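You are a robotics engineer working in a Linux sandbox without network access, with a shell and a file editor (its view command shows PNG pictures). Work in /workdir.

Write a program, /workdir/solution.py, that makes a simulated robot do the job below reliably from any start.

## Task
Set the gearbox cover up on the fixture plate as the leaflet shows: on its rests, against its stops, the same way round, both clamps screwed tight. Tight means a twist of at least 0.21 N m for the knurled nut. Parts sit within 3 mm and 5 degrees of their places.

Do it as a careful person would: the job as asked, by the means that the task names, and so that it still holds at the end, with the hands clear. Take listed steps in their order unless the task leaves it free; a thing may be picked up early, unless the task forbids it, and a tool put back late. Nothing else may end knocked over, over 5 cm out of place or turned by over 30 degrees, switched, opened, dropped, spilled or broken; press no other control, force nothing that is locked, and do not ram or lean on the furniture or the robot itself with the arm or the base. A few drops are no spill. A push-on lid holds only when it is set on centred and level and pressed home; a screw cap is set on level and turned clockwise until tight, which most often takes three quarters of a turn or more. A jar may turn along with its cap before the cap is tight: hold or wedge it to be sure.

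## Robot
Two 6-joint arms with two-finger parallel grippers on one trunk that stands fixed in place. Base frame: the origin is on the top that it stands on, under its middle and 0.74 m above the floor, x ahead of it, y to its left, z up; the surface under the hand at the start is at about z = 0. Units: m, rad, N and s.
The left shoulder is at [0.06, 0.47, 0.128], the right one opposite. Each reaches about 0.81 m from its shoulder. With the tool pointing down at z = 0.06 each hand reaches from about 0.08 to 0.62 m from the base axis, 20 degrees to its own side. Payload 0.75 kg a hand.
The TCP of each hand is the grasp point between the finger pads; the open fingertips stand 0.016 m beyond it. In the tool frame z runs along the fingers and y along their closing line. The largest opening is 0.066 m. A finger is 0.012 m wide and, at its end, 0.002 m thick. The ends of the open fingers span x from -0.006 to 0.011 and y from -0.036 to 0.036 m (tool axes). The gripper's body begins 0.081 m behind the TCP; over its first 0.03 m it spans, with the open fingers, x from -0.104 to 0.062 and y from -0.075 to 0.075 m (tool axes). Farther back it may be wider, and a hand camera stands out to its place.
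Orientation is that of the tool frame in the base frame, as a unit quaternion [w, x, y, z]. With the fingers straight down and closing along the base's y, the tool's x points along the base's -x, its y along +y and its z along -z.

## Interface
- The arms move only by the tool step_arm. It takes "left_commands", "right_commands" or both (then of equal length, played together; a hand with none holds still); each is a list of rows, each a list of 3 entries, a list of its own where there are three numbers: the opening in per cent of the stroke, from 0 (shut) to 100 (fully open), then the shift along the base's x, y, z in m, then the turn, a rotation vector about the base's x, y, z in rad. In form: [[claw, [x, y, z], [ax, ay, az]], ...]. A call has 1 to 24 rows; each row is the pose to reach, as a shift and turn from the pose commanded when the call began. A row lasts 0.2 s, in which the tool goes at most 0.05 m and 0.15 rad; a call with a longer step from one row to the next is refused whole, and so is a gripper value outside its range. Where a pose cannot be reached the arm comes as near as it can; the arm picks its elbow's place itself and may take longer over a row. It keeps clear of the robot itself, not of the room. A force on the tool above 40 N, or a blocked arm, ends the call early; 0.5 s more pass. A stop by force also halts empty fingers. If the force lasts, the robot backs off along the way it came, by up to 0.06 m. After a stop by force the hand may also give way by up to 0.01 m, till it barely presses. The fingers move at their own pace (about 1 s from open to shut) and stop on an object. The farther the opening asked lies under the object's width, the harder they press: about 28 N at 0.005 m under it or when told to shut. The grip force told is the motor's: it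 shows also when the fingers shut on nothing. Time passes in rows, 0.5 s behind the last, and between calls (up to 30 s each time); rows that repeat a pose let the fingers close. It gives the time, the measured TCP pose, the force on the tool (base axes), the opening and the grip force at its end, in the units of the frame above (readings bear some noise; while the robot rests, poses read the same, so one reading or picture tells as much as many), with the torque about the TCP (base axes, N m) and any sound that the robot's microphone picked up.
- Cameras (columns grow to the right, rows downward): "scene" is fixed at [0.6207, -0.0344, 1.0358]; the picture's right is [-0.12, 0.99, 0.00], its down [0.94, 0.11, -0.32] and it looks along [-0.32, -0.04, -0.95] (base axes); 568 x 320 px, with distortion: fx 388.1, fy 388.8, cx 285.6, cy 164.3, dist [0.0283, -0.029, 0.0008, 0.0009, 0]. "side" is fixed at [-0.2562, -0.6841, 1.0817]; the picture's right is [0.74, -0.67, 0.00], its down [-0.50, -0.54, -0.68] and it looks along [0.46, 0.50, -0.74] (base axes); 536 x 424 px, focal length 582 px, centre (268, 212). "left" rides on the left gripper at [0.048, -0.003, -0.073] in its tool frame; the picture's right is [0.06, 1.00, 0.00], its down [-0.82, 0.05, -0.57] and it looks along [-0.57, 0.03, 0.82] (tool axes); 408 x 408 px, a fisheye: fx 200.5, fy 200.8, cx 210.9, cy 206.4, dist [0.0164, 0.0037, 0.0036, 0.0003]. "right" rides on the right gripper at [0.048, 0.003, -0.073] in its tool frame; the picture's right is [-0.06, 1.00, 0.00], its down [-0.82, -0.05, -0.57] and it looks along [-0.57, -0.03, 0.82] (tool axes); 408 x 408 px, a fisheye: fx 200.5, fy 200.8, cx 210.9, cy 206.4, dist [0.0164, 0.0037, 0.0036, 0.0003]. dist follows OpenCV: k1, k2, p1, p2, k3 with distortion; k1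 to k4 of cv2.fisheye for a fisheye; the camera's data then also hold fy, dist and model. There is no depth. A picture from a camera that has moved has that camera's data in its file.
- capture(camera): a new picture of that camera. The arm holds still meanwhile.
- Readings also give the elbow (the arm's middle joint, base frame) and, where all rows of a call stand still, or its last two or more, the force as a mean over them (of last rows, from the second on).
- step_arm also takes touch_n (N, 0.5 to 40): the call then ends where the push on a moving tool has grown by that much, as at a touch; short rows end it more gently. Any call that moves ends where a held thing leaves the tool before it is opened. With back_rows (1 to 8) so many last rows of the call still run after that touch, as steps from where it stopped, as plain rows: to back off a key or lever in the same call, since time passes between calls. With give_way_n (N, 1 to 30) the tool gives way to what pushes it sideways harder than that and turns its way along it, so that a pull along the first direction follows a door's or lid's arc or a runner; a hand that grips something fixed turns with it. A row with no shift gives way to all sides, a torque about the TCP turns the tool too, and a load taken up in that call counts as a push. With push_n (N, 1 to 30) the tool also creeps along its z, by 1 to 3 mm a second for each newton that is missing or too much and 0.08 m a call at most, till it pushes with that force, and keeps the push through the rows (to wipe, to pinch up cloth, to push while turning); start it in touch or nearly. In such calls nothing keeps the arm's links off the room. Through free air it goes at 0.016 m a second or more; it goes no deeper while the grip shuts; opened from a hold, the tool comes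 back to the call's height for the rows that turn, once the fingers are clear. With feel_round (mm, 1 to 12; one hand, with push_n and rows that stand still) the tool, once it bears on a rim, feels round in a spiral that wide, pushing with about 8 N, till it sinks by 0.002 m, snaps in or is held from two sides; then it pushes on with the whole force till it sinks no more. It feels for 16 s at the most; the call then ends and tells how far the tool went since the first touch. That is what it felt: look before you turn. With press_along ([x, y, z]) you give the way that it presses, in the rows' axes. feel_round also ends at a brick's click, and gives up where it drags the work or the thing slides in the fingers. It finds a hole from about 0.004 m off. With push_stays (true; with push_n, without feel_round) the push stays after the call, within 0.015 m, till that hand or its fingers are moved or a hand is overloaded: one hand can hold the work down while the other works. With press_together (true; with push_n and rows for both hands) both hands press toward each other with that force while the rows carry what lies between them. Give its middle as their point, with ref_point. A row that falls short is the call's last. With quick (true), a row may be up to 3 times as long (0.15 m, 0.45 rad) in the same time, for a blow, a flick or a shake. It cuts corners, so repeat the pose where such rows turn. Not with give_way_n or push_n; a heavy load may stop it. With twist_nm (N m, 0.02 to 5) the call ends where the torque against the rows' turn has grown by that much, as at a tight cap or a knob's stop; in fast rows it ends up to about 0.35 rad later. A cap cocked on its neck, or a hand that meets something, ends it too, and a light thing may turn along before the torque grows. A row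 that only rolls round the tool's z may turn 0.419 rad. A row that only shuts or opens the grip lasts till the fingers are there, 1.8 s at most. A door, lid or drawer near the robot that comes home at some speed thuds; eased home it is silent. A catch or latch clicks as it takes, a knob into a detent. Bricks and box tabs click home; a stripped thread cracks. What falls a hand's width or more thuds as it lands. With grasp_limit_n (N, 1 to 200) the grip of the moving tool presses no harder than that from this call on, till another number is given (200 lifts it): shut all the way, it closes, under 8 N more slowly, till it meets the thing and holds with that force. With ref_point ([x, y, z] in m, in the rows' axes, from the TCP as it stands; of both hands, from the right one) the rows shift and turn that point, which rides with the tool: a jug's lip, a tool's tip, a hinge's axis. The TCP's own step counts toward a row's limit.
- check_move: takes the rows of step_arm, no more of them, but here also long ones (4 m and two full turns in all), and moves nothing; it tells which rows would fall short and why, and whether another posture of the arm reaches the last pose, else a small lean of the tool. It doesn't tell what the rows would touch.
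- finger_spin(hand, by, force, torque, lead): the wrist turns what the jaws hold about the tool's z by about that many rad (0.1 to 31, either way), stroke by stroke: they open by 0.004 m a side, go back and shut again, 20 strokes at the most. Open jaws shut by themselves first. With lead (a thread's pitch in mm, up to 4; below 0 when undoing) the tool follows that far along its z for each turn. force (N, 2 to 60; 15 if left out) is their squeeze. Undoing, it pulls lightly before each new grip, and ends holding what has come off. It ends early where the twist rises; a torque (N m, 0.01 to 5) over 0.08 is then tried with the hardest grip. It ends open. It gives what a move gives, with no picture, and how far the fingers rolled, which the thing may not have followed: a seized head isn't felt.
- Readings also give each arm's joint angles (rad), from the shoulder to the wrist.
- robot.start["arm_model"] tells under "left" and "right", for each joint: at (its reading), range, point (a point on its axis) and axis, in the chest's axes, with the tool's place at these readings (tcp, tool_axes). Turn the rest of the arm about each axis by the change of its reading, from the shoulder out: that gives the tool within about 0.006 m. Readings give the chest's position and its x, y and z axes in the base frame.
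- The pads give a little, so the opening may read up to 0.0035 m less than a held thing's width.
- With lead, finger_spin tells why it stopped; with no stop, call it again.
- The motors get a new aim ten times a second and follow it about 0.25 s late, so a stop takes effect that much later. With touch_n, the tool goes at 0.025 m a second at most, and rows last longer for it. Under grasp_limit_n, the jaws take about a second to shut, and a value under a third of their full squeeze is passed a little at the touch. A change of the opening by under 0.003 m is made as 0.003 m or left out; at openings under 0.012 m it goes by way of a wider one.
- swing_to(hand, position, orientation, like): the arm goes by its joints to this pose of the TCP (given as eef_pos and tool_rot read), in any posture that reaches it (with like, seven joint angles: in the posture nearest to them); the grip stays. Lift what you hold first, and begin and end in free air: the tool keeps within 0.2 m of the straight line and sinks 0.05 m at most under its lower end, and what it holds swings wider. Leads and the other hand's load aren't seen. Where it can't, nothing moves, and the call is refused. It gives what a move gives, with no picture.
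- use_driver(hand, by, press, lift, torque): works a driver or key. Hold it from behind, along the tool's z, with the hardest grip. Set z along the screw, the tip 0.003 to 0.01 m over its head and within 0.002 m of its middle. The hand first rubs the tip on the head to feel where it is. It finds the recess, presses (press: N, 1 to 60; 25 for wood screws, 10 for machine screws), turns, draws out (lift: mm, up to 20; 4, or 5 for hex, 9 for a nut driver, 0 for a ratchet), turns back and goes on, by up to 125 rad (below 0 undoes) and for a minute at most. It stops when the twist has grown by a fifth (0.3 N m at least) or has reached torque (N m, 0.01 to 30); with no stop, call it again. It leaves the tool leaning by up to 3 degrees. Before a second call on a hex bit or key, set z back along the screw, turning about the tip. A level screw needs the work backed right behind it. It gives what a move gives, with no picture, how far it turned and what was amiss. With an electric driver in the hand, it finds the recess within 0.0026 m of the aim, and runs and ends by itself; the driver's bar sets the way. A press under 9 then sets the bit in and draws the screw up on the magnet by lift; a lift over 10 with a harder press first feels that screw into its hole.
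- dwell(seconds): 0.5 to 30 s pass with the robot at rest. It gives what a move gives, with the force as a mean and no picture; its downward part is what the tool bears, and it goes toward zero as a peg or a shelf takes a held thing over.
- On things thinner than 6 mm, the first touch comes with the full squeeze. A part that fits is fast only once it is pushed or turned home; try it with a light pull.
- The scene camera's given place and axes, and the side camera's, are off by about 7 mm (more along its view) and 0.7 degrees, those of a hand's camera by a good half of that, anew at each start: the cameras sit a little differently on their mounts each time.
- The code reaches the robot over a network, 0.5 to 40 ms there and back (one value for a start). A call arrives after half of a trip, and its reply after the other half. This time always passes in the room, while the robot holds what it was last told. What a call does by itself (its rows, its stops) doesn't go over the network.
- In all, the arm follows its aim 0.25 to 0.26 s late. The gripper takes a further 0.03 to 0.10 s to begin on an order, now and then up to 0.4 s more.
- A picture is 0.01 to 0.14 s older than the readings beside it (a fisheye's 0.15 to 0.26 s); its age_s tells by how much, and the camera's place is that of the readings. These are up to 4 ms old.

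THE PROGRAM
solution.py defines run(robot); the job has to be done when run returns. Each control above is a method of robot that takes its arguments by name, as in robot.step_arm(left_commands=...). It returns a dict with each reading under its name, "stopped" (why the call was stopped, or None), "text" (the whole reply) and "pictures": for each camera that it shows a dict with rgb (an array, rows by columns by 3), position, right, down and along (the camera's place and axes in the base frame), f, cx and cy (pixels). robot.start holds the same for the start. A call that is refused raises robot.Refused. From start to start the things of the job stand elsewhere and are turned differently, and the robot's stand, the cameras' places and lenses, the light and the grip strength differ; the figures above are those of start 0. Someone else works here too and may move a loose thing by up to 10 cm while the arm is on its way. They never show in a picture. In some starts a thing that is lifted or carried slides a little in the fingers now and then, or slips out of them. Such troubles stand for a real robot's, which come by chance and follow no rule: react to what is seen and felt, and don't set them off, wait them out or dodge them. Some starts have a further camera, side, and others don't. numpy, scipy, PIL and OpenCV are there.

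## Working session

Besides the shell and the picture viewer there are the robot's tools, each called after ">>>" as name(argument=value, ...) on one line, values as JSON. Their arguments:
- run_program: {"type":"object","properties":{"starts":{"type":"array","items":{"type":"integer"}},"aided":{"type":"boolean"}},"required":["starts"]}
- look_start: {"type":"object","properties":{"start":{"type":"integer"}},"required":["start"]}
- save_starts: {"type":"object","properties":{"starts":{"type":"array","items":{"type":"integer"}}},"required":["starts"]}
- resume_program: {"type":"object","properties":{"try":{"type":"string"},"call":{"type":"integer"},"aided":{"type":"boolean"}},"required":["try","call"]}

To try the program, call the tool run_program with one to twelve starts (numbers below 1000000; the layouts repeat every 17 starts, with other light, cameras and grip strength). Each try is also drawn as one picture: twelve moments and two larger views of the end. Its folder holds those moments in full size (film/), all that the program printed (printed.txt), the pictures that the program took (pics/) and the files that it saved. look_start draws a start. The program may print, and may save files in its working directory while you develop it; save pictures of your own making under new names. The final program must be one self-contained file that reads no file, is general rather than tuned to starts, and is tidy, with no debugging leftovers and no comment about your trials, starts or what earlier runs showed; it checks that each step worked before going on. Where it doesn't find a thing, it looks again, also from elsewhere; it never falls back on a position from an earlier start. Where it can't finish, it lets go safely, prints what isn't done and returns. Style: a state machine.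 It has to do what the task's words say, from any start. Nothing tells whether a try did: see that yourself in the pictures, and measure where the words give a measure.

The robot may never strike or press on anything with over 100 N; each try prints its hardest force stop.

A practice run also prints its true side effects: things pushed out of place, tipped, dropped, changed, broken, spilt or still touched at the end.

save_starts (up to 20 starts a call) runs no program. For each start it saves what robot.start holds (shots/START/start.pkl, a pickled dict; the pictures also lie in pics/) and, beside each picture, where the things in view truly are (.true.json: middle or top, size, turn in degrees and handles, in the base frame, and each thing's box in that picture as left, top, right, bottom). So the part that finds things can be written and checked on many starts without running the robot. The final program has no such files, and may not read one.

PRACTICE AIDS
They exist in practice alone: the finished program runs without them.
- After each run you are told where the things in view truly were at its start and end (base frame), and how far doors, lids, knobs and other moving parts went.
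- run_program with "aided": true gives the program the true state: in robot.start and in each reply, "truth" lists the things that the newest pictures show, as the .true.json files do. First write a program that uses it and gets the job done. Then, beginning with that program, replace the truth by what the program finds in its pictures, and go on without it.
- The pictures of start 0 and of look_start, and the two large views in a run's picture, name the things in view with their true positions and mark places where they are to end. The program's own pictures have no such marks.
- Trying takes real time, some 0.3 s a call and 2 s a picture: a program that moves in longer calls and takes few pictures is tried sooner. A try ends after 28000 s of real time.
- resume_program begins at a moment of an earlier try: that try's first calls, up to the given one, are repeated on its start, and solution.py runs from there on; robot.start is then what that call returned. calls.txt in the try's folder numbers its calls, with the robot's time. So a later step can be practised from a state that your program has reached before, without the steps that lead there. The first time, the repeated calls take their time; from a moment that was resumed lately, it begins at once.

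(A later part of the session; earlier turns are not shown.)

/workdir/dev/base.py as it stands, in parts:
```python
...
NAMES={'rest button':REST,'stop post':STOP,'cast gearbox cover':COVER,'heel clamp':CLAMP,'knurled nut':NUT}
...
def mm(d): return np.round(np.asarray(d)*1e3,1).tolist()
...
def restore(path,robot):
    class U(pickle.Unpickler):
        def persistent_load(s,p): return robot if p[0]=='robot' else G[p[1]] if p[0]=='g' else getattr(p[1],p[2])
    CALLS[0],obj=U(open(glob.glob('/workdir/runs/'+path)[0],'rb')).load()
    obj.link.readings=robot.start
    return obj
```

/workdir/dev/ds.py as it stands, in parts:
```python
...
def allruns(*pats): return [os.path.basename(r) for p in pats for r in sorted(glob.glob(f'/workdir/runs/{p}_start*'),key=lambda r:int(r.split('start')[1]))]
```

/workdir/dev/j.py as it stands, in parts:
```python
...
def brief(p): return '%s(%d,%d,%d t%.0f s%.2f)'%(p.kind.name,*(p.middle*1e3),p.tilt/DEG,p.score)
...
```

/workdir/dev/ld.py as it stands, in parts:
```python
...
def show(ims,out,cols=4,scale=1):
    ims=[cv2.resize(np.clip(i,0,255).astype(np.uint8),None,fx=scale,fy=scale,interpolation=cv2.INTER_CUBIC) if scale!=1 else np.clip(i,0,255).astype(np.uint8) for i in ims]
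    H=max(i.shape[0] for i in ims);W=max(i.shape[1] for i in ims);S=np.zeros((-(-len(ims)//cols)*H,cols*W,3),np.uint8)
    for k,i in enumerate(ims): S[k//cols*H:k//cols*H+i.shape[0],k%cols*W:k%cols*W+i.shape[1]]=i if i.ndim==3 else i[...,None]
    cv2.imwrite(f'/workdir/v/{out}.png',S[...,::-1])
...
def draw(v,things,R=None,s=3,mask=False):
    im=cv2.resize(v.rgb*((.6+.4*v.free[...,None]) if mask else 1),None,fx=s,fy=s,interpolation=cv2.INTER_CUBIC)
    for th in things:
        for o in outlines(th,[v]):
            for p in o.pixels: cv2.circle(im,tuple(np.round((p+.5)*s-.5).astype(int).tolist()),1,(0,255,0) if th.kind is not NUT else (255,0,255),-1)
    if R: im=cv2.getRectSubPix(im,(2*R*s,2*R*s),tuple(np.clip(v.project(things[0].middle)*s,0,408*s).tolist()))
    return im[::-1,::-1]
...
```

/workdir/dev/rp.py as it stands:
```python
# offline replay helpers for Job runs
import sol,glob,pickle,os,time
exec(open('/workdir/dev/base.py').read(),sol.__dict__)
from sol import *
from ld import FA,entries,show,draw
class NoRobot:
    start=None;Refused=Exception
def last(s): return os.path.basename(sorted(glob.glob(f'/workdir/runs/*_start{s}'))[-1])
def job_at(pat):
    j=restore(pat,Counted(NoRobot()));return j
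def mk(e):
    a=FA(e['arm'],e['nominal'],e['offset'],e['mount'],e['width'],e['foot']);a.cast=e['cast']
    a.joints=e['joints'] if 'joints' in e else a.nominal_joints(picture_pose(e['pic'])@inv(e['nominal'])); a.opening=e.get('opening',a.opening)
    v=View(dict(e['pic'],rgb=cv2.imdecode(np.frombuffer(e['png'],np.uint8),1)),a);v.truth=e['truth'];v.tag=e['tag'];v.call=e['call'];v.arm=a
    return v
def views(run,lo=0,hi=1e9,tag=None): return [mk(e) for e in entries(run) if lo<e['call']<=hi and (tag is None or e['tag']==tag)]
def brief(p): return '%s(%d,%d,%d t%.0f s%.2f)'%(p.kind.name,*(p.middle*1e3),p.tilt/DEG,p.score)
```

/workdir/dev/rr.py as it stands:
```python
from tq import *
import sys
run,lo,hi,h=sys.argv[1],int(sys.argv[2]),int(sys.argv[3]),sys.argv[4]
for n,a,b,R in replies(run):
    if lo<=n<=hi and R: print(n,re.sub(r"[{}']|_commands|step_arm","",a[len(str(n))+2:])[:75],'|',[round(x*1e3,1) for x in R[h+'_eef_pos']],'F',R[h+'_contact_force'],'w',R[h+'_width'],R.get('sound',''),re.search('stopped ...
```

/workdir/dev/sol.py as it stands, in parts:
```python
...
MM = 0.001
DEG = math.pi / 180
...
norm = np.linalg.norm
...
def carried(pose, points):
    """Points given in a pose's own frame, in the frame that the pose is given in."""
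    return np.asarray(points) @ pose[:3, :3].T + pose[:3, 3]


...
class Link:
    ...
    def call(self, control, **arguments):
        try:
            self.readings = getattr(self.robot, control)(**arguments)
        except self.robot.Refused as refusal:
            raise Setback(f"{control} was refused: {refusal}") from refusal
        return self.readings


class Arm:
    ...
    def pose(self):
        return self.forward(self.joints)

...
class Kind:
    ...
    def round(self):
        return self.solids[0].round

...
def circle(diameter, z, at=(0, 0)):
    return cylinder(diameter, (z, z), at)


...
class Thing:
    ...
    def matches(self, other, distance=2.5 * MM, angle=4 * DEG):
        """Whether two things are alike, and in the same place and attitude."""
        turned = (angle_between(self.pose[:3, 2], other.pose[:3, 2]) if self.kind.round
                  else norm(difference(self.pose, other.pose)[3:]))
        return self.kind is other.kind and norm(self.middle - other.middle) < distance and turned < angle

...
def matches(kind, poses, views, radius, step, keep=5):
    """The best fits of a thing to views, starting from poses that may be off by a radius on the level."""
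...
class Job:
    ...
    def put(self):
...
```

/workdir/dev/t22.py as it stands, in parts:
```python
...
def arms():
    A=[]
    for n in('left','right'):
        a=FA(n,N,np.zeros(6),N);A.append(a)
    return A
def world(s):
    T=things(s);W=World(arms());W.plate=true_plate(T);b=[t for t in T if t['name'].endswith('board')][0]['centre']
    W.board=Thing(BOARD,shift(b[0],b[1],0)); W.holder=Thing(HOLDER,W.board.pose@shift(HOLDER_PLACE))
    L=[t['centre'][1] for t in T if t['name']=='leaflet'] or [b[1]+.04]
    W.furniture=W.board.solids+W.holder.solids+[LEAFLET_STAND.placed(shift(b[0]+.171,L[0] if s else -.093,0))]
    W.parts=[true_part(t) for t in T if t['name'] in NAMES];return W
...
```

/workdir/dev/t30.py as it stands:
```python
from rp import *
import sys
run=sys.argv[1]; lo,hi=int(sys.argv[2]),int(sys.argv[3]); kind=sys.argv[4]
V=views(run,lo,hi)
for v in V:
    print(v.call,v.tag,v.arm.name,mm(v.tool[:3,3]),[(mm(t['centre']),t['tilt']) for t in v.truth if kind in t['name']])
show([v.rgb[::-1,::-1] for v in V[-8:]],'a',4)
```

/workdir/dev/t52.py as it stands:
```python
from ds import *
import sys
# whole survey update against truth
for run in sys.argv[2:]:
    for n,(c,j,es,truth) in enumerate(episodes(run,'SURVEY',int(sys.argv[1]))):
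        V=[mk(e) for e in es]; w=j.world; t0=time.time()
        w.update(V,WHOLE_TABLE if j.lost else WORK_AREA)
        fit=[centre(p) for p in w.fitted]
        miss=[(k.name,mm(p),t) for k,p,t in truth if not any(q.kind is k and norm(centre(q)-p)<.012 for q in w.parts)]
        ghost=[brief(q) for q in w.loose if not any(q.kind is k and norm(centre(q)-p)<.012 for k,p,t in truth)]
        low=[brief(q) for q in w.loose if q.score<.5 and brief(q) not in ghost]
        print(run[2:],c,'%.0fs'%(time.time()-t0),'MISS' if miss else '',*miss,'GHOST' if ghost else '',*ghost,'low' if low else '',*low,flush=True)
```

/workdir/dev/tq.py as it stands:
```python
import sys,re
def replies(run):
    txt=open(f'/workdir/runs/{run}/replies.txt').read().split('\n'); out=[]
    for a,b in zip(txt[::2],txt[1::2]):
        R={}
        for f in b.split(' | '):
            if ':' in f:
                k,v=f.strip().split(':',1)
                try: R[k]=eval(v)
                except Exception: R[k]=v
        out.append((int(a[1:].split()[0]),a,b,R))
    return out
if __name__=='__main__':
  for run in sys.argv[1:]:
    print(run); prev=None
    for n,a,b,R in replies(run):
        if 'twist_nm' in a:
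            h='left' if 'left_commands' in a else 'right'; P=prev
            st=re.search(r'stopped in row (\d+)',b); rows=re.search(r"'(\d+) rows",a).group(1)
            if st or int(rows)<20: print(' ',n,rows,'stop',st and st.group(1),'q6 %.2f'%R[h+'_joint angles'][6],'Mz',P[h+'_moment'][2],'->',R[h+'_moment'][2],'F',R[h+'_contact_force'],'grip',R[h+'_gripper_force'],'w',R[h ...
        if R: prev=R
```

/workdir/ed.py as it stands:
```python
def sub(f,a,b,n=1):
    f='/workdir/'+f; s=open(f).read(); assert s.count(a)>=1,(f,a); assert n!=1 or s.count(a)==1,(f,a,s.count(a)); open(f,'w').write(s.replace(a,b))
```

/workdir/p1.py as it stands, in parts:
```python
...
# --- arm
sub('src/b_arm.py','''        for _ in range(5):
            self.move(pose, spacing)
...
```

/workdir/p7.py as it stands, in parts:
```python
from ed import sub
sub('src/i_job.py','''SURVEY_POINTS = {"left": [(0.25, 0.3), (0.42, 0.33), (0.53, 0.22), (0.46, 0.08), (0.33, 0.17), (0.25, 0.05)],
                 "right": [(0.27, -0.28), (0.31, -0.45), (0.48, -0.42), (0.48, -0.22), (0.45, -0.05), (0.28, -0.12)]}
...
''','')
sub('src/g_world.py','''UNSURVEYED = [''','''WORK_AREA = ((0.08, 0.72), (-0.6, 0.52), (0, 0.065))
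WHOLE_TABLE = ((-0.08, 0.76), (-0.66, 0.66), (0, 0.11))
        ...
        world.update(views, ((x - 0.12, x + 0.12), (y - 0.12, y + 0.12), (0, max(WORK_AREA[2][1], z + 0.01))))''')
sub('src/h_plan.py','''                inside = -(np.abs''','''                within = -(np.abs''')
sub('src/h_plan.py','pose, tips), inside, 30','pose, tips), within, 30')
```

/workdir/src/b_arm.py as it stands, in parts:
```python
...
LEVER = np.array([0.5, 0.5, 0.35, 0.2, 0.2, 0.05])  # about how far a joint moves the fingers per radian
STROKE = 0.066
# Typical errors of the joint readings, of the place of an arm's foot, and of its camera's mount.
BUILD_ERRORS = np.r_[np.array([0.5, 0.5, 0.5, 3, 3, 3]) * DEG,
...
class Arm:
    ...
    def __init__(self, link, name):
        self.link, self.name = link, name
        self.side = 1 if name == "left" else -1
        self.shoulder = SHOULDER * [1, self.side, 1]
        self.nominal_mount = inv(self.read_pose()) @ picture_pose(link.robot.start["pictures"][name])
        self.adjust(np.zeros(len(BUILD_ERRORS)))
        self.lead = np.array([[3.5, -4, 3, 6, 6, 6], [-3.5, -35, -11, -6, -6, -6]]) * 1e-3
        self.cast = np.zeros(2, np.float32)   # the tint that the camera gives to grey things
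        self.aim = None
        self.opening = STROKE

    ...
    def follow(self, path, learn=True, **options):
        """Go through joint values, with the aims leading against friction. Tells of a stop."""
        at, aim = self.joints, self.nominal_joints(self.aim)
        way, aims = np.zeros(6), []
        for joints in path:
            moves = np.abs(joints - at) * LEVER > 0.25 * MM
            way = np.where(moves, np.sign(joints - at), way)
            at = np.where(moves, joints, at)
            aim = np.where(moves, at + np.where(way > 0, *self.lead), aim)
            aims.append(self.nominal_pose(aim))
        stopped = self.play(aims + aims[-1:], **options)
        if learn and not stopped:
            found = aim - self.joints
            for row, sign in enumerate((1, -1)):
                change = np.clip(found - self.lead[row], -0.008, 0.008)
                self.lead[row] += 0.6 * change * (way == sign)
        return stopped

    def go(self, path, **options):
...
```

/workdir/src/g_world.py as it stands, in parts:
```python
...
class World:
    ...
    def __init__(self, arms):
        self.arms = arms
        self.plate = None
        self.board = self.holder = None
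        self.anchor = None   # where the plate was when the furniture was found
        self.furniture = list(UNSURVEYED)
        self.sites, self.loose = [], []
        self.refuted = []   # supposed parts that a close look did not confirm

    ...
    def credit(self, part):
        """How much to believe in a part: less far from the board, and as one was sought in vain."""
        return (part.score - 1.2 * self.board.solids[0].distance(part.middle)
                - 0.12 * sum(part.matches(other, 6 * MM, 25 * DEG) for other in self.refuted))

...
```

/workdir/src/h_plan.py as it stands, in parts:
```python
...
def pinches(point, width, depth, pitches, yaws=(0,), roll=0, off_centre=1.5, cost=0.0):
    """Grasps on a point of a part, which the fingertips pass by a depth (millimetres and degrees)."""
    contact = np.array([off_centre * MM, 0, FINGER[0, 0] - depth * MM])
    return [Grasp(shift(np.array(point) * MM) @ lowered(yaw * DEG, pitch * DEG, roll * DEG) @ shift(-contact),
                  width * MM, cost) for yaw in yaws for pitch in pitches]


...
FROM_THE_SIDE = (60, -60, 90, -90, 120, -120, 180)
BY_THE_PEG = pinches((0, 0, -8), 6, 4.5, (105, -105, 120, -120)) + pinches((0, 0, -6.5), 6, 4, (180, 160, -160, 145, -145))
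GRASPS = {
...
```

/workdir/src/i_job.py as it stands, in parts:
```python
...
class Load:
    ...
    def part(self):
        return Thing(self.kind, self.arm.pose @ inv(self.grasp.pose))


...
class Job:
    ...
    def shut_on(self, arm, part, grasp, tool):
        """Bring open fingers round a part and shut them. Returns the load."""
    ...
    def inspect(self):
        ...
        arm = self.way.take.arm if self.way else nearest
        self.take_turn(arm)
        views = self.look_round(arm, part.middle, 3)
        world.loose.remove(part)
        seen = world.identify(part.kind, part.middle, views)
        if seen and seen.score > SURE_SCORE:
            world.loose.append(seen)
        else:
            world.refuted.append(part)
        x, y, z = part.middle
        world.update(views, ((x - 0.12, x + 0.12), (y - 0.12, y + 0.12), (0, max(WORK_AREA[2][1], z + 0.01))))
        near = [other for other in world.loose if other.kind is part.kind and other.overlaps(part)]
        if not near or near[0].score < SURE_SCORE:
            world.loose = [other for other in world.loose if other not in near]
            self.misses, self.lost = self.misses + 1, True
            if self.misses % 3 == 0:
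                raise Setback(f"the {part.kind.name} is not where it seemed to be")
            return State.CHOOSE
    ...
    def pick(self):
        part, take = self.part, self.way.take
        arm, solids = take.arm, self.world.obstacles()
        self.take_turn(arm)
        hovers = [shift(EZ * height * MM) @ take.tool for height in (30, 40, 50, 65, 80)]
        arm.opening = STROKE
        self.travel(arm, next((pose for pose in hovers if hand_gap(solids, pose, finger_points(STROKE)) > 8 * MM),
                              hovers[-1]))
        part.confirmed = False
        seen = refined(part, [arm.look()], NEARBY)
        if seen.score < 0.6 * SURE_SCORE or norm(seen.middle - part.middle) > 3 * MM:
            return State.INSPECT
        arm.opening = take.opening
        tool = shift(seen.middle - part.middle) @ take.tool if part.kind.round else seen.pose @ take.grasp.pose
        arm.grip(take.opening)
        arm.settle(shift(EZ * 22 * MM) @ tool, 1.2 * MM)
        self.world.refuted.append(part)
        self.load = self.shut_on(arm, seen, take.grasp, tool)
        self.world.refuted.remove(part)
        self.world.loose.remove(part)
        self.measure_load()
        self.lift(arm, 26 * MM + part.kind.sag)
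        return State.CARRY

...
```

View /workdir/v/a.png

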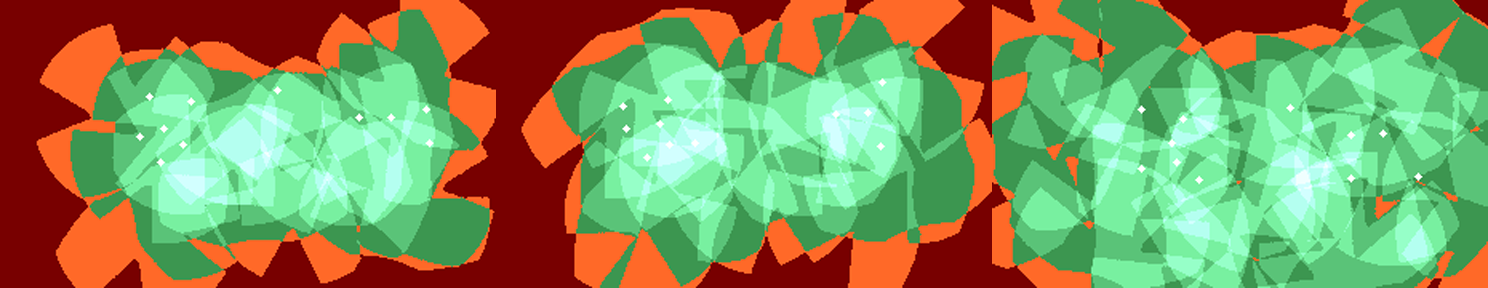

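```bash
cd /workdir && grep -B7 -E "^#[0-9]+ PICK SETBACK" runs/026_start6/log.txt runs/026_start12/log.txt -h | cut -c1-170; cd dev; python t30.py 026_start6 215 245 stop | cut -c1-200 | head -5; python rr.py 026_start6 226 236 left | cut -c1-140
```

```text
#218 CHOOSE 12s cpu t=495 stop at E3 <- stop(356,235,21 t89 s0.77) L105>R8 site 3.0
#218 INSPECT 11s cpu t=523 stop at E3 <- stop(356,235,21 t91 s0.73) L105>R8 site 2.9 err[2.5, 0.7, 0.5] t91/90
    #227+1 grip left 20 -> 20.2 
    #228+2 settle [-0.3, 1.2, -0.5, -0.0, 0.0, 0.3]
    #230+2 settle [-0.9, -0.3, -0.0, 0.1, -0.1, -0.4]
    #232+1 grip left 0 -> 17.4 
    #233+1 grip left 27 -> 27.4 
#225 PICK SETBACK 0s cpu t=544 
--
#272 CHOOSE 11s cpu t=640 stop at E3 <- stop(356,236,22 t91 s0.64) L105>R8 site 2.9
#272 INSPECT 14s cpu t=680 stop at E3 <- stop(357,235,20 t90 s0.61) L105>R8 site 2.9 err[8.7, 8.9, -0.2] t90/90
    #281+1 grip left 20 -> 19.9 
    #282+1 settle [0.4, 0.3, -0.4, 0.0, -0.1, -0.2]
    #283+2 settle [-0.3, -0.1, 0.5, -0.0, -0.1, -0.2]
    #285+1 grip left 0 -> 0.0 
    #286+1 grip left 16 -> 16.0 
#278 PICK SETBACK 0s cpu t=708 
--
    #245+1 grip right 66 -> 65.6 
    #247 plate [-0.2, 0.0, -0.1]
    #247 in place True 0.89 [-0.0, 0.0, 0.0] tilt 0.1 
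#245 CHECK 0s cpu t=590 
#247 CHOOSE 7s cpu t=590 stop at D2 <- stop(333,236,38 t0 s0.91) L8>L8 site 0.6
#247 INSPECT 7s cpu t=619 stop at D2 <- stop(333,236,39 t0 s0.92) L8>L8 site 0.6 err[1.6, 0.5, 1.0] t0/0
    #258+1 grip left 33 -> 33.0 
#255 PICK SETBACK 0s cpu t=640 
218 CHECK left [316.8, -22.9, 92.3] [([363.0, 75.0, 21.0], 90), ([311.0, -27.0, 45.0], 0), ([351.0, 227.0, 21.0], 90)]
220 INSPECT left [350.3, 250.2, 75.7] [([363.0, 75.0, 21.0], 90), ([311.0, -27.0, 45.0], 0), ([351.0, 227.0, 21.0], 90)]
222 INSPECT left [343.0, 225.6, 73.8] [([363.0, 75.0, 21.0], 90), ([311.0, -27.0, 45.0], 0), ([351.0, 227.0, 21.0], 90)]
225 INSPECT left [371.5, 238.0, 72.4] [([363.0, 75.0, 21.0], 90), ([311.0, -27.0, 45.0], 0), ([351.0, 227.0, 21.0], 90)]
227 PICK left [340.0, 211.5, 62.3] [([363.0, 75.0, 21.0], 90), ([311.0, -27.0, 45.0], 0), ([351.0, 227.0, 21.0], 90)]
226  left: 12 rows claw 100 to [-35.1, -25.3, -12.7, 10.7, -8.0, 35.8] | [331.1, 205.4, 59.9] F [1.1, 0.2, 4.5] w 0.0655  
228  left: 3 rows claw 30 to [1.9, -2.9, 10.2, -1.4, -0.8, 0.2] | [330.4, 204.2, 59.4] F [2.4, -4.2, -2.0] w 0.0202  
229  left: 2 rows claw 30 to [-0.8, 4.2, -17.8, 1.5, 0.7, -0.6] | [331.0, 205.5, 53.3] F [0.3, -2.1, 4.6] w 0.0202  
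230  left: 2 rows claw 30 to [3.3, -2.6, 2.9, -0.3, -0.3, 0.2] | [332.2, 205.2, 52.9] F [-6.7, 6.6, 0.2] w 0.0202  
231  left: 5 rows claw 30 to [-2.3, 3.5, -24.9, 0.4, 0.2, 0.8] | [332.9, 206.2, 31.5] F [0.8, -1.2, 3.8] w 0.0202  
232  left: 2 rows claw 30 to [-0.7, 0.1, -0.6, -0.1, 0.2, 0.2] | [332.9, 206.8, 30.5] F [-0.7, 0.3, 3.0] w 0.0202  
233  left: 3 rows claw 0 to [2.5, -3.9, 10.4, -1.2, -1.0, -0.1] | [332.9, 206.9, 30.7] F [2.1, -2.5, 0.5] w 0.0174  
234  left: 3 rows claw 42 to [-0.0, 0.1, 0.2, 0.0, 0.0, 0.0] | [333.0, 206.8, 30.9] F [0.8, -0.6, -2.3] w 0.0274  
235 swing_to hand: left, position: [0.33638032754284536, 0.2037565450676231, 0. | [333.1, 206.7, 31.0] F [2.5, -2.3, -0.8] w 0.0274  
236  left: 7 rows claw 42 to [2.2, -1.4, 40.8, -1.3, -1.1, -0.2] | [334.9, 205.3, 66.0] F [1.6, -2.4, -4.9] w 0.0274  
```

```bash
cd /workdir/dev && cat > t56.py <<'EOF'
from ds import *
import sys
# t56 run call... : views of the INSPECT/PICK at those calls with the believed part drawn
run=sys.argv[1]; ims=[]
for c0 in map(int,sys.argv[2:]):
    j=job_at(f'{run}/cp_{c0:04d}_PICK.pkl'); p=j.part; V=[v for v in views(run,c0-8,c0+4) if v.tag in('INSPECT','PICK')][-4:]
    print(c0,brief(p),p.pose[:3,2],'tool',mm(j.way.take.tool[:3,3]),j.way.take.tool[:3,2],'cost %.1f'%j.way.take.cost,[(mm(carried(j.frame,t['centre'])),t['yaw']) for t in V[-1].truth if NAMES.get(t['name']) is p.kind and norm(t['centre']-p.middle)<.03])
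    ims+=[draw(v,[p],50,4) for v in V]
show(ims,'a',4)
EOF
python t56.py 026_start6 225 278; python rr.py 026_start12 255 266 left | cut -c1-140
```

```text
225 stop(356,235,21 t91 s0.73) [ 0.56  0.83 -0.01] tool [340.9, 212.1, 32.9] [ 0.14  0.21 -0.97] cost 0.1 [([351.6, 230.7, 21.0], 145.0)]
278 stop(357,235,20 t90 s0.61) [-0.57 -0.82 -0.  ] tool [373.7, 259.0, 32.2] [-0.15 -0.21 -0.97] cost 0.1 [([351.6, 230.7, 21.0], 145.0)]
256  left: 23 rows claw 100 to [4.3, 17.6, -5.9, 5.1, -10.5, -142.1] | [338.7, 239.9, 86.3] F [6.6, -6.8, -0.3] w 0.0659  
257  left: 4 rows claw 100 to [-0.8, 2.3, -17.6, 1.8, -0.2, -12.8] | [339.1, 241.2, 80.3] F [-2.1, 0.2, 3.1] w 0.0659  
259  left: 3 rows claw 50 to [1.4, -3.0, 9.7, -0.5, -0.9, 0.3] | [339.1, 241.0, 80.5] F [-1.7, 1.3, -3.4] w 0.033  
260  left: 2 rows claw 50 to [-2.9, 2.4, -18.3, 0.3, 1.0, -0.6] | [337.4, 241.3, 72.7] F [1.7, -1.5, 4.8] w 0.033  
261  left: 2 rows claw 50 to [-0.4, -0.4, -1.0, -0.1, 0.1, -0.1] | [337.6, 241.0, 70.9] F [1.0, 0.4, 3.3] w 0.033  
262  left: 2 rows claw 50 to [-2.2, 0.8, 13.0, -0.8, -0.7, -0.2] | [334.9, 241.6, 72.3] F [5.9, -5.3, -1.9] w 0.033  
263  left: 2 rows claw 50 to [7.5, -5.6, -6.8, -0.2, 0.1, 1.9] | [338.1, 239.2, 71.6] F [-6.3, 3.4, -0.2] w 0.033  
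264  left: 2 rows claw 50 to [-9.2, 1.9, 6.0, 0.5, -0.5, -2.9] | [335.2, 238.4, 71.8] F [7.4, -5.6, -3.4] w 0.033  
265  left: 2 rows claw 50 to [2.2, 5.2, -12.1, 1.1, 1.7, 2.2] | [335.5, 242.9, 67.9] F [-3.9, 2.7, 0.5] w 0.033  
266  left: 2 rows claw 50 to [4.7, -10.5, 17.6, -2.4, -2.8, -1.6] | [338.5, 234.8, 74.0] F [1.2, 0.3, -4.5] w 0.033  
```

View /workdir/v/a.png

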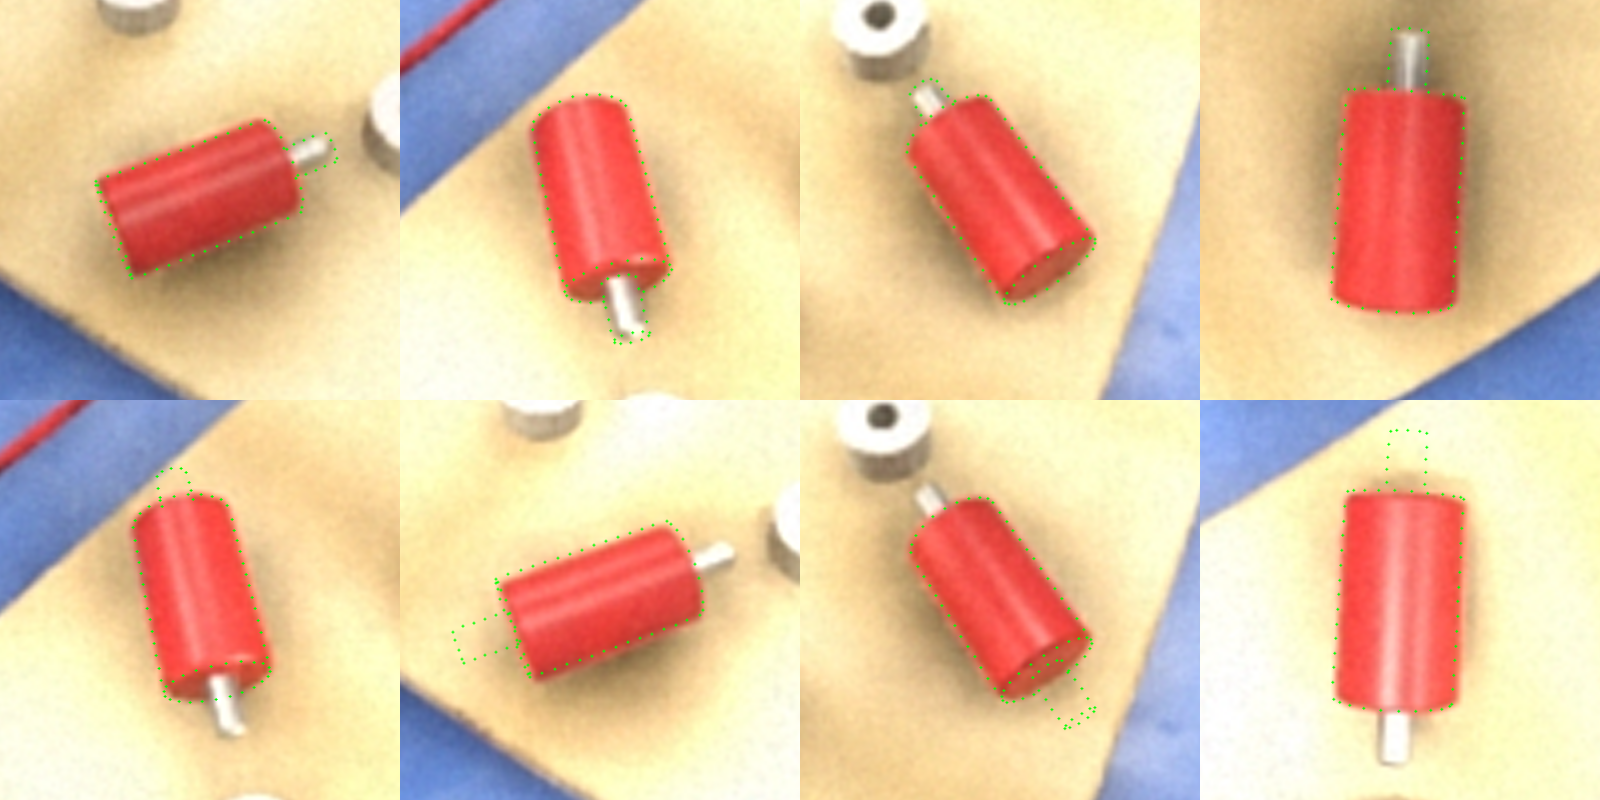

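```bash
cd /workdir/dev && grep -A1 -E "^#(25[6-9]|26[0-6]) step" ../runs/026_start12/replies.txt | grep -oE "left_joint angles: \[[^]]*\]" ; python - <<'EOF'
from ds import *
for f in ('026_start12/cp_0255_PICK.pkl','026_start12/cp_0266_RECOVER.pkl','026_start12/cp_0122*','026_start6/cp_0225_PICK.pkl'):
    try:
        j=job_at(f); print(f); print(j.arms[0].lead*1e3)
    except Exception as e: print(f,e)
EOF
cat e5.py | head -50
```

```text
left_joint angles: [0.665, 0.051, 0.0, 2.004, 0.054, 0.983, -0.436]
left_joint angles: [0.66, 0.059, 0.0, 2.018, 0.058, 0.96, -0.67]
left_joint angles: [0.661, 0.059, 0.0, 2.016, 0.054, 0.962, -0.658]
left_joint angles: [0.663, 0.066, 0.0, 2.039, 0.061, 0.929, -0.674]
left_joint angles: [0.663, 0.072, 0.0, 2.039, 0.061, 0.925, -0.674]
left_joint angles: [0.66, 0.065, 0.0, 2.042, 0.073, 0.935, -0.691]
left_joint angles: [0.658, 0.072, 0.0, 2.035, 0.077, 0.922, -0.665]
left_joint angles: [0.667, 0.066, 0.0, 2.04, 0.072, 0.925, -0.689]
left_joint angles: [0.66, 0.077, 0.0, 2.042, 0.066, 0.934, -0.668]
left_joint angles: [0.672, 0.073, 0.0, 2.023, 0.068, 0.927, -0.672]
026_start12/cp_0255_PICK.pkl
[[  8.37  -7.6    1.97  -4.63   3.3   10.21]
 [ -6.94 -45.32 -12.26   0.5  -10.05  -7.56]]
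026_start12/cp_0266_RECOVER.pkl
[[  6.68 -12.58   8.02  -4.08  -0.86  21.89]
 [  1.05 -43.92  -6.08 -15.43 -13.73   2.04]]
026_start12/cp_0122* list index out of range
026_start6/cp_0225_PICK.pkl
[[  1.    -2.64  -0.43   1.43   1.76  -0.7 ]
 [ -1.64 -48.46 -14.92   0.25  -2.31  -1.9 ]]
def run(robot):
    robot=Counted(robot); link=Link(robot); arm=Arm(link,'right'); arm.relax()
    P=shift(.33,-.1,.16)@lowered(0.3); arm.move(P); arm.settle(P)
    data=[]
    def cmd(q,tag,rows=1):
        arm.play([arm.nominal_pose(q)]*rows)
        data.append((tag,q.copy(),arm.joints.copy(),link.readings['clock'],np.array(arm.reading('contact_force'))))
    q0=arm.joints.copy(); mid=q0+arm.lead.mean(0)
    for k in range(6): cmd(mid,'hold',3)
    amp=np.array([10,26,16,12,12,12])*1e-3
    # all joints together: staircase
    for s in np.r_[np.linspace(0,1,14),np.linspace(1,-1,27),np.linspace(-1,1,27),np.linspace(1,0,5)]: cmd(mid+s*amp,'stair')
    # jump to the band's edge and hold
    for s in (1,-1,1):
        cmd(mid+s*amp*2,'far',2)
        for k in range(5): cmd(mid+s*amp*2,'edge',3)
        m=arm.joints+arm.lead.mean(0)
        for k in range(5): cmd(m,'centre',3)
    pickle.dump(data,open('servo.pkl','wb'))
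```

```bash
cd /workdir/dev && python - <<'EOF'
import pickle,numpy as np,cv2
D=pickle.load(open('/workdir/runs/025_start6/servo.pkl','rb'))
A=np.array([d[1] for d in D]);Q=np.array([d[2] for d in D]);q0=Q[0]
W,H=800,200;im=np.full((3*H,2*W,3),255,np.uint8)
for j in range(6):
    ox,oy=(j%2)*W,(j//2)*H; a=(A[:,j]-A[0,j])*1e3; q=(Q[:,j]-q0[j])*1e3; sc=95/abs(a).max()
    for y,c in((a,(255,0,0)),(q,(0,0,255))):
        pts=np.c_[ox+np.arange(len(y))*W/len(y),oy+H/2-y*sc].astype(np.int32); cv2.polylines(im,[pts],False,c,1)
        for p in pts: cv2.circle(im,tuple(p.tolist()),2,c,-1)
    cv2.putText(im,'q%d max %.0f'%(j+1,abs(a).max()),(ox+5,oy+15),0,.5,(0,0,0))
cv2.imwrite('/workdir/v/a.png',im)
EOF
```

```text
(no output)
```

View /workdir/v/a.png

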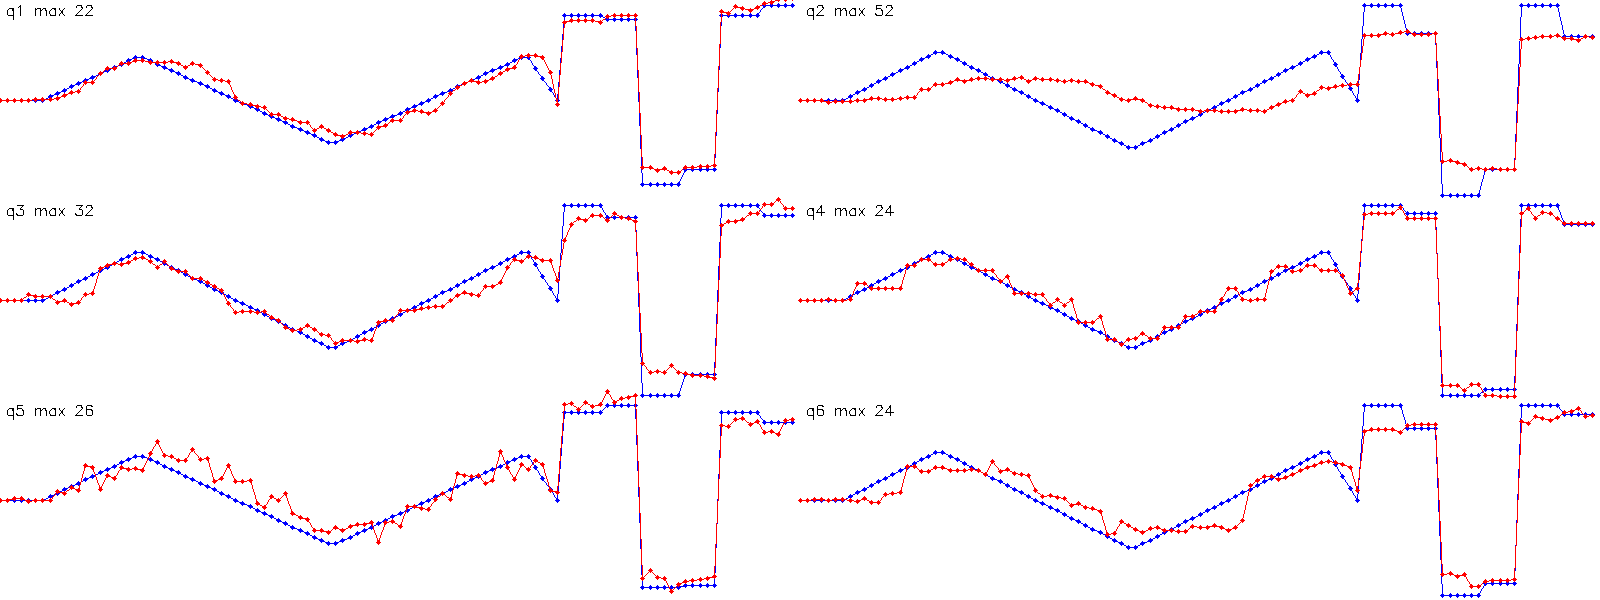

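```bash
cd /workdir/dev && python - <<'EOF'
from ds import *
import re
B=[]
for run in allruns('026'):
    b=[]
    for f in sorted(glob.glob(f'/workdir/runs/{run}/cp_*CHECK.pkl'))+sorted(glob.glob(f'/workdir/runs/{run}/cp_*CARRY.pkl')):
        j=job_at(f.split('runs/')[1]); a=j.way.take.arm if 'CARRY' in f else j.way.put.arm; b.append((a.lead[0]-a.lead[1])*1e3)
    n=[int(x) for x in re.findall(r'#\d+\+(\d+) settle',open(f'/workdir/runs/{run}/log.txt').read())]
    print(run,np.median(b,0).round(),np.percentile(b,90,axis=0).round(),np.bincount(n)[1:]); B+=b
EOF
```

```text
026_start0 [ 4. 39. 13.  3.  6.  5.] [ 6. 43. 17.  6. 11.  9.] [31 18  8  9  4  4  4  0  1]
026_start5 [ 4. 41. 12.  3.  7.  5.] [ 6. 45. 17.  5. 12.  8.] [27 11 11  6  6  3  5  1  1]
026_start6 [ 4. 39. 12.  4.  5.  7.] [ 6. 42. 17.  7.  9. 10.] [35 15  4  7  6  1  2]
026_start10 [ 6. 38. 13.  4.  7.  6.] [ 8. 42. 16.  8. 10. 10.] [26 15 12 12  7  5  2  2  1]
026_start12 [ 4. 34. 15.  2.  6.  6.] [ 7. 40. 19.  6. 12. 11.] [20 23 14 10  5  4  1  1  2]
026_start16 [ 5. 35. 13.  4. 12. 10.] [ 7. 37. 21.  7. 14. 16.] [4 0 3 1 1 0 0 1]
026_start19 [ 4. 35. 15.  5.  7.  7.] [ 6. 42. 20.  7. 12.  9.] [20 10 10  6  5  4  1  2]
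026_start24 [ 4. 39. 15.  3.  7.  5.] [ 6. 44. 17.  6. 10.  9.] [38 11 10  7  5  2  1  1  2]
026_start26 [ 5. 39. 15.  2.  7.  9.] [ 7. 45. 21.  7. 13. 14.] [22 21  8  7  3  6  3  1  3]
026_start28 [ 4. 37. 12.  4.  6.  7.] [ 6. 44. 16.  8. 10.  9.] [38 11  9  5  4  4  1  2  1]
026_start31 [ 5. 37. 14.  3.  4.  7.] [ 7. 42. 18.  8.  9. 10.] [34 20 12  6  5  2  1  0  1]
026_start35 [ 4. 38. 14.  2.  6.  6.] [ 6. 46. 18.  7. 13. 12.] [33 14 10  6  4  0  1  2]
```

```bash
cd /workdir && cat > p8.py <<'EOF'
from ed import sub
sub('src/b_arm.py','''                self.lead[row] += 0.6 * change * (way == sign)
''','''                self.lead[row] += 0.6 * change * (way == sign)
                self.lead[1 - row] = self.lead[row] - sign * np.clip(self.lead[0] - self.lead[1], *FRICTION_BAND)
''')
sub('src/b_arm.py','''STROKE = 0.066
''','''FRICTION_BAND = np.array([[1, 26, 7, 0, 2, 2], [7, 48, 19, 7, 11, 10]]) * 1e-3   # how far an aim can turn idly
STROKE = 0.066
''')
sub('src/b_arm.py','np.array([[3.5, -4, 3, 6, 6, 6], [-3.5, -35, -11, -6, -6, -6]])','np.array([[2, -2, 3, 2, 3, 3], [-2, -38, -11, -2, -3, -3]])')
sub('src/h_plan.py','pinches((0, 0, -8), 6, 4.5, (105, -105, 120, -120)) + pinches((0, 0, -6.5), 6, 4, (180, 160, -160, 145, -145))',
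 '''(pinches((0, 0, -9), 6, 4.5, (105, -105, 120, -120))
              + pinches((0, 0, -6.5), 6, 4, (180, 160, -160, 145, -145)))''')
sub('src/g_world.py','''        self.refuted = []   # supposed parts that a close look did not confirm''','''        self.doubts = {}   # about supposed parts that a close look or a grasp did not confirm''')
sub('src/g_world.py','''                - 0.12 * sum(part.matches(other, 6 * MM, 25 * DEG) for other in self.refuted))''','''                - sum(doubt for other, doubt in self.doubts.items() if part.matches(other, 6 * MM, 25 * DEG)))''')
sub('src/i_job.py','world.refuted.append(part)\n        x, y','world.doubts[part] = 0.12\n        x, y')
sub('src/i_job.py','''        self.world.refuted.append(part)
        self.load = self.shut_on(arm, seen, take.grasp, tool)
        self.world.refuted.remove(part)
''','''        self.world.doubts[seen] = 0.06
        self.load = self.shut_on(arm, seen, take.grasp, tool)
        del self.world.doubts[seen]
''')
EOF
PYTHONPATH=. python p8.py && grep -n "refuted" src/*.py; ./mk.sh "UNTIL=lambda j:j.setbacks>=9"; python - <<'EOF'
import re
s=open('/workdir/dev/base.py').read()
if 'doubts' not in s:
    s=s.replace("    obj.link.readings=robot.start\n","    obj.link.readings=robot.start\n    if hasattr(obj,'world') and not hasattr(obj.world,'doubts'): obj.world.doubts={}\n")
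    open('/workdir/dev/base.py','w').write(s)
EOF
./mk.sh "UNTIL=lambda j:j.setbacks>=9"; cd dev; python t52.py 1 026_start10 026_start5 024_start4
```

```text
6_start10 47 29s   low nut(447,-449,13 t58 s0.49) nut(360,-454,13 t88 s0.42)
6_start5 52 30s   low rest(328,245,30 t0 s0.37) nut(515,-346,24 t36 s0.38)
4_start4 49 31s MISS ('stop', [515.5, 255.9, 33.0], 0) GHOST stop(522,257,26 t0 s0.53) low rest(297,228,22 t76 s0.48)
```

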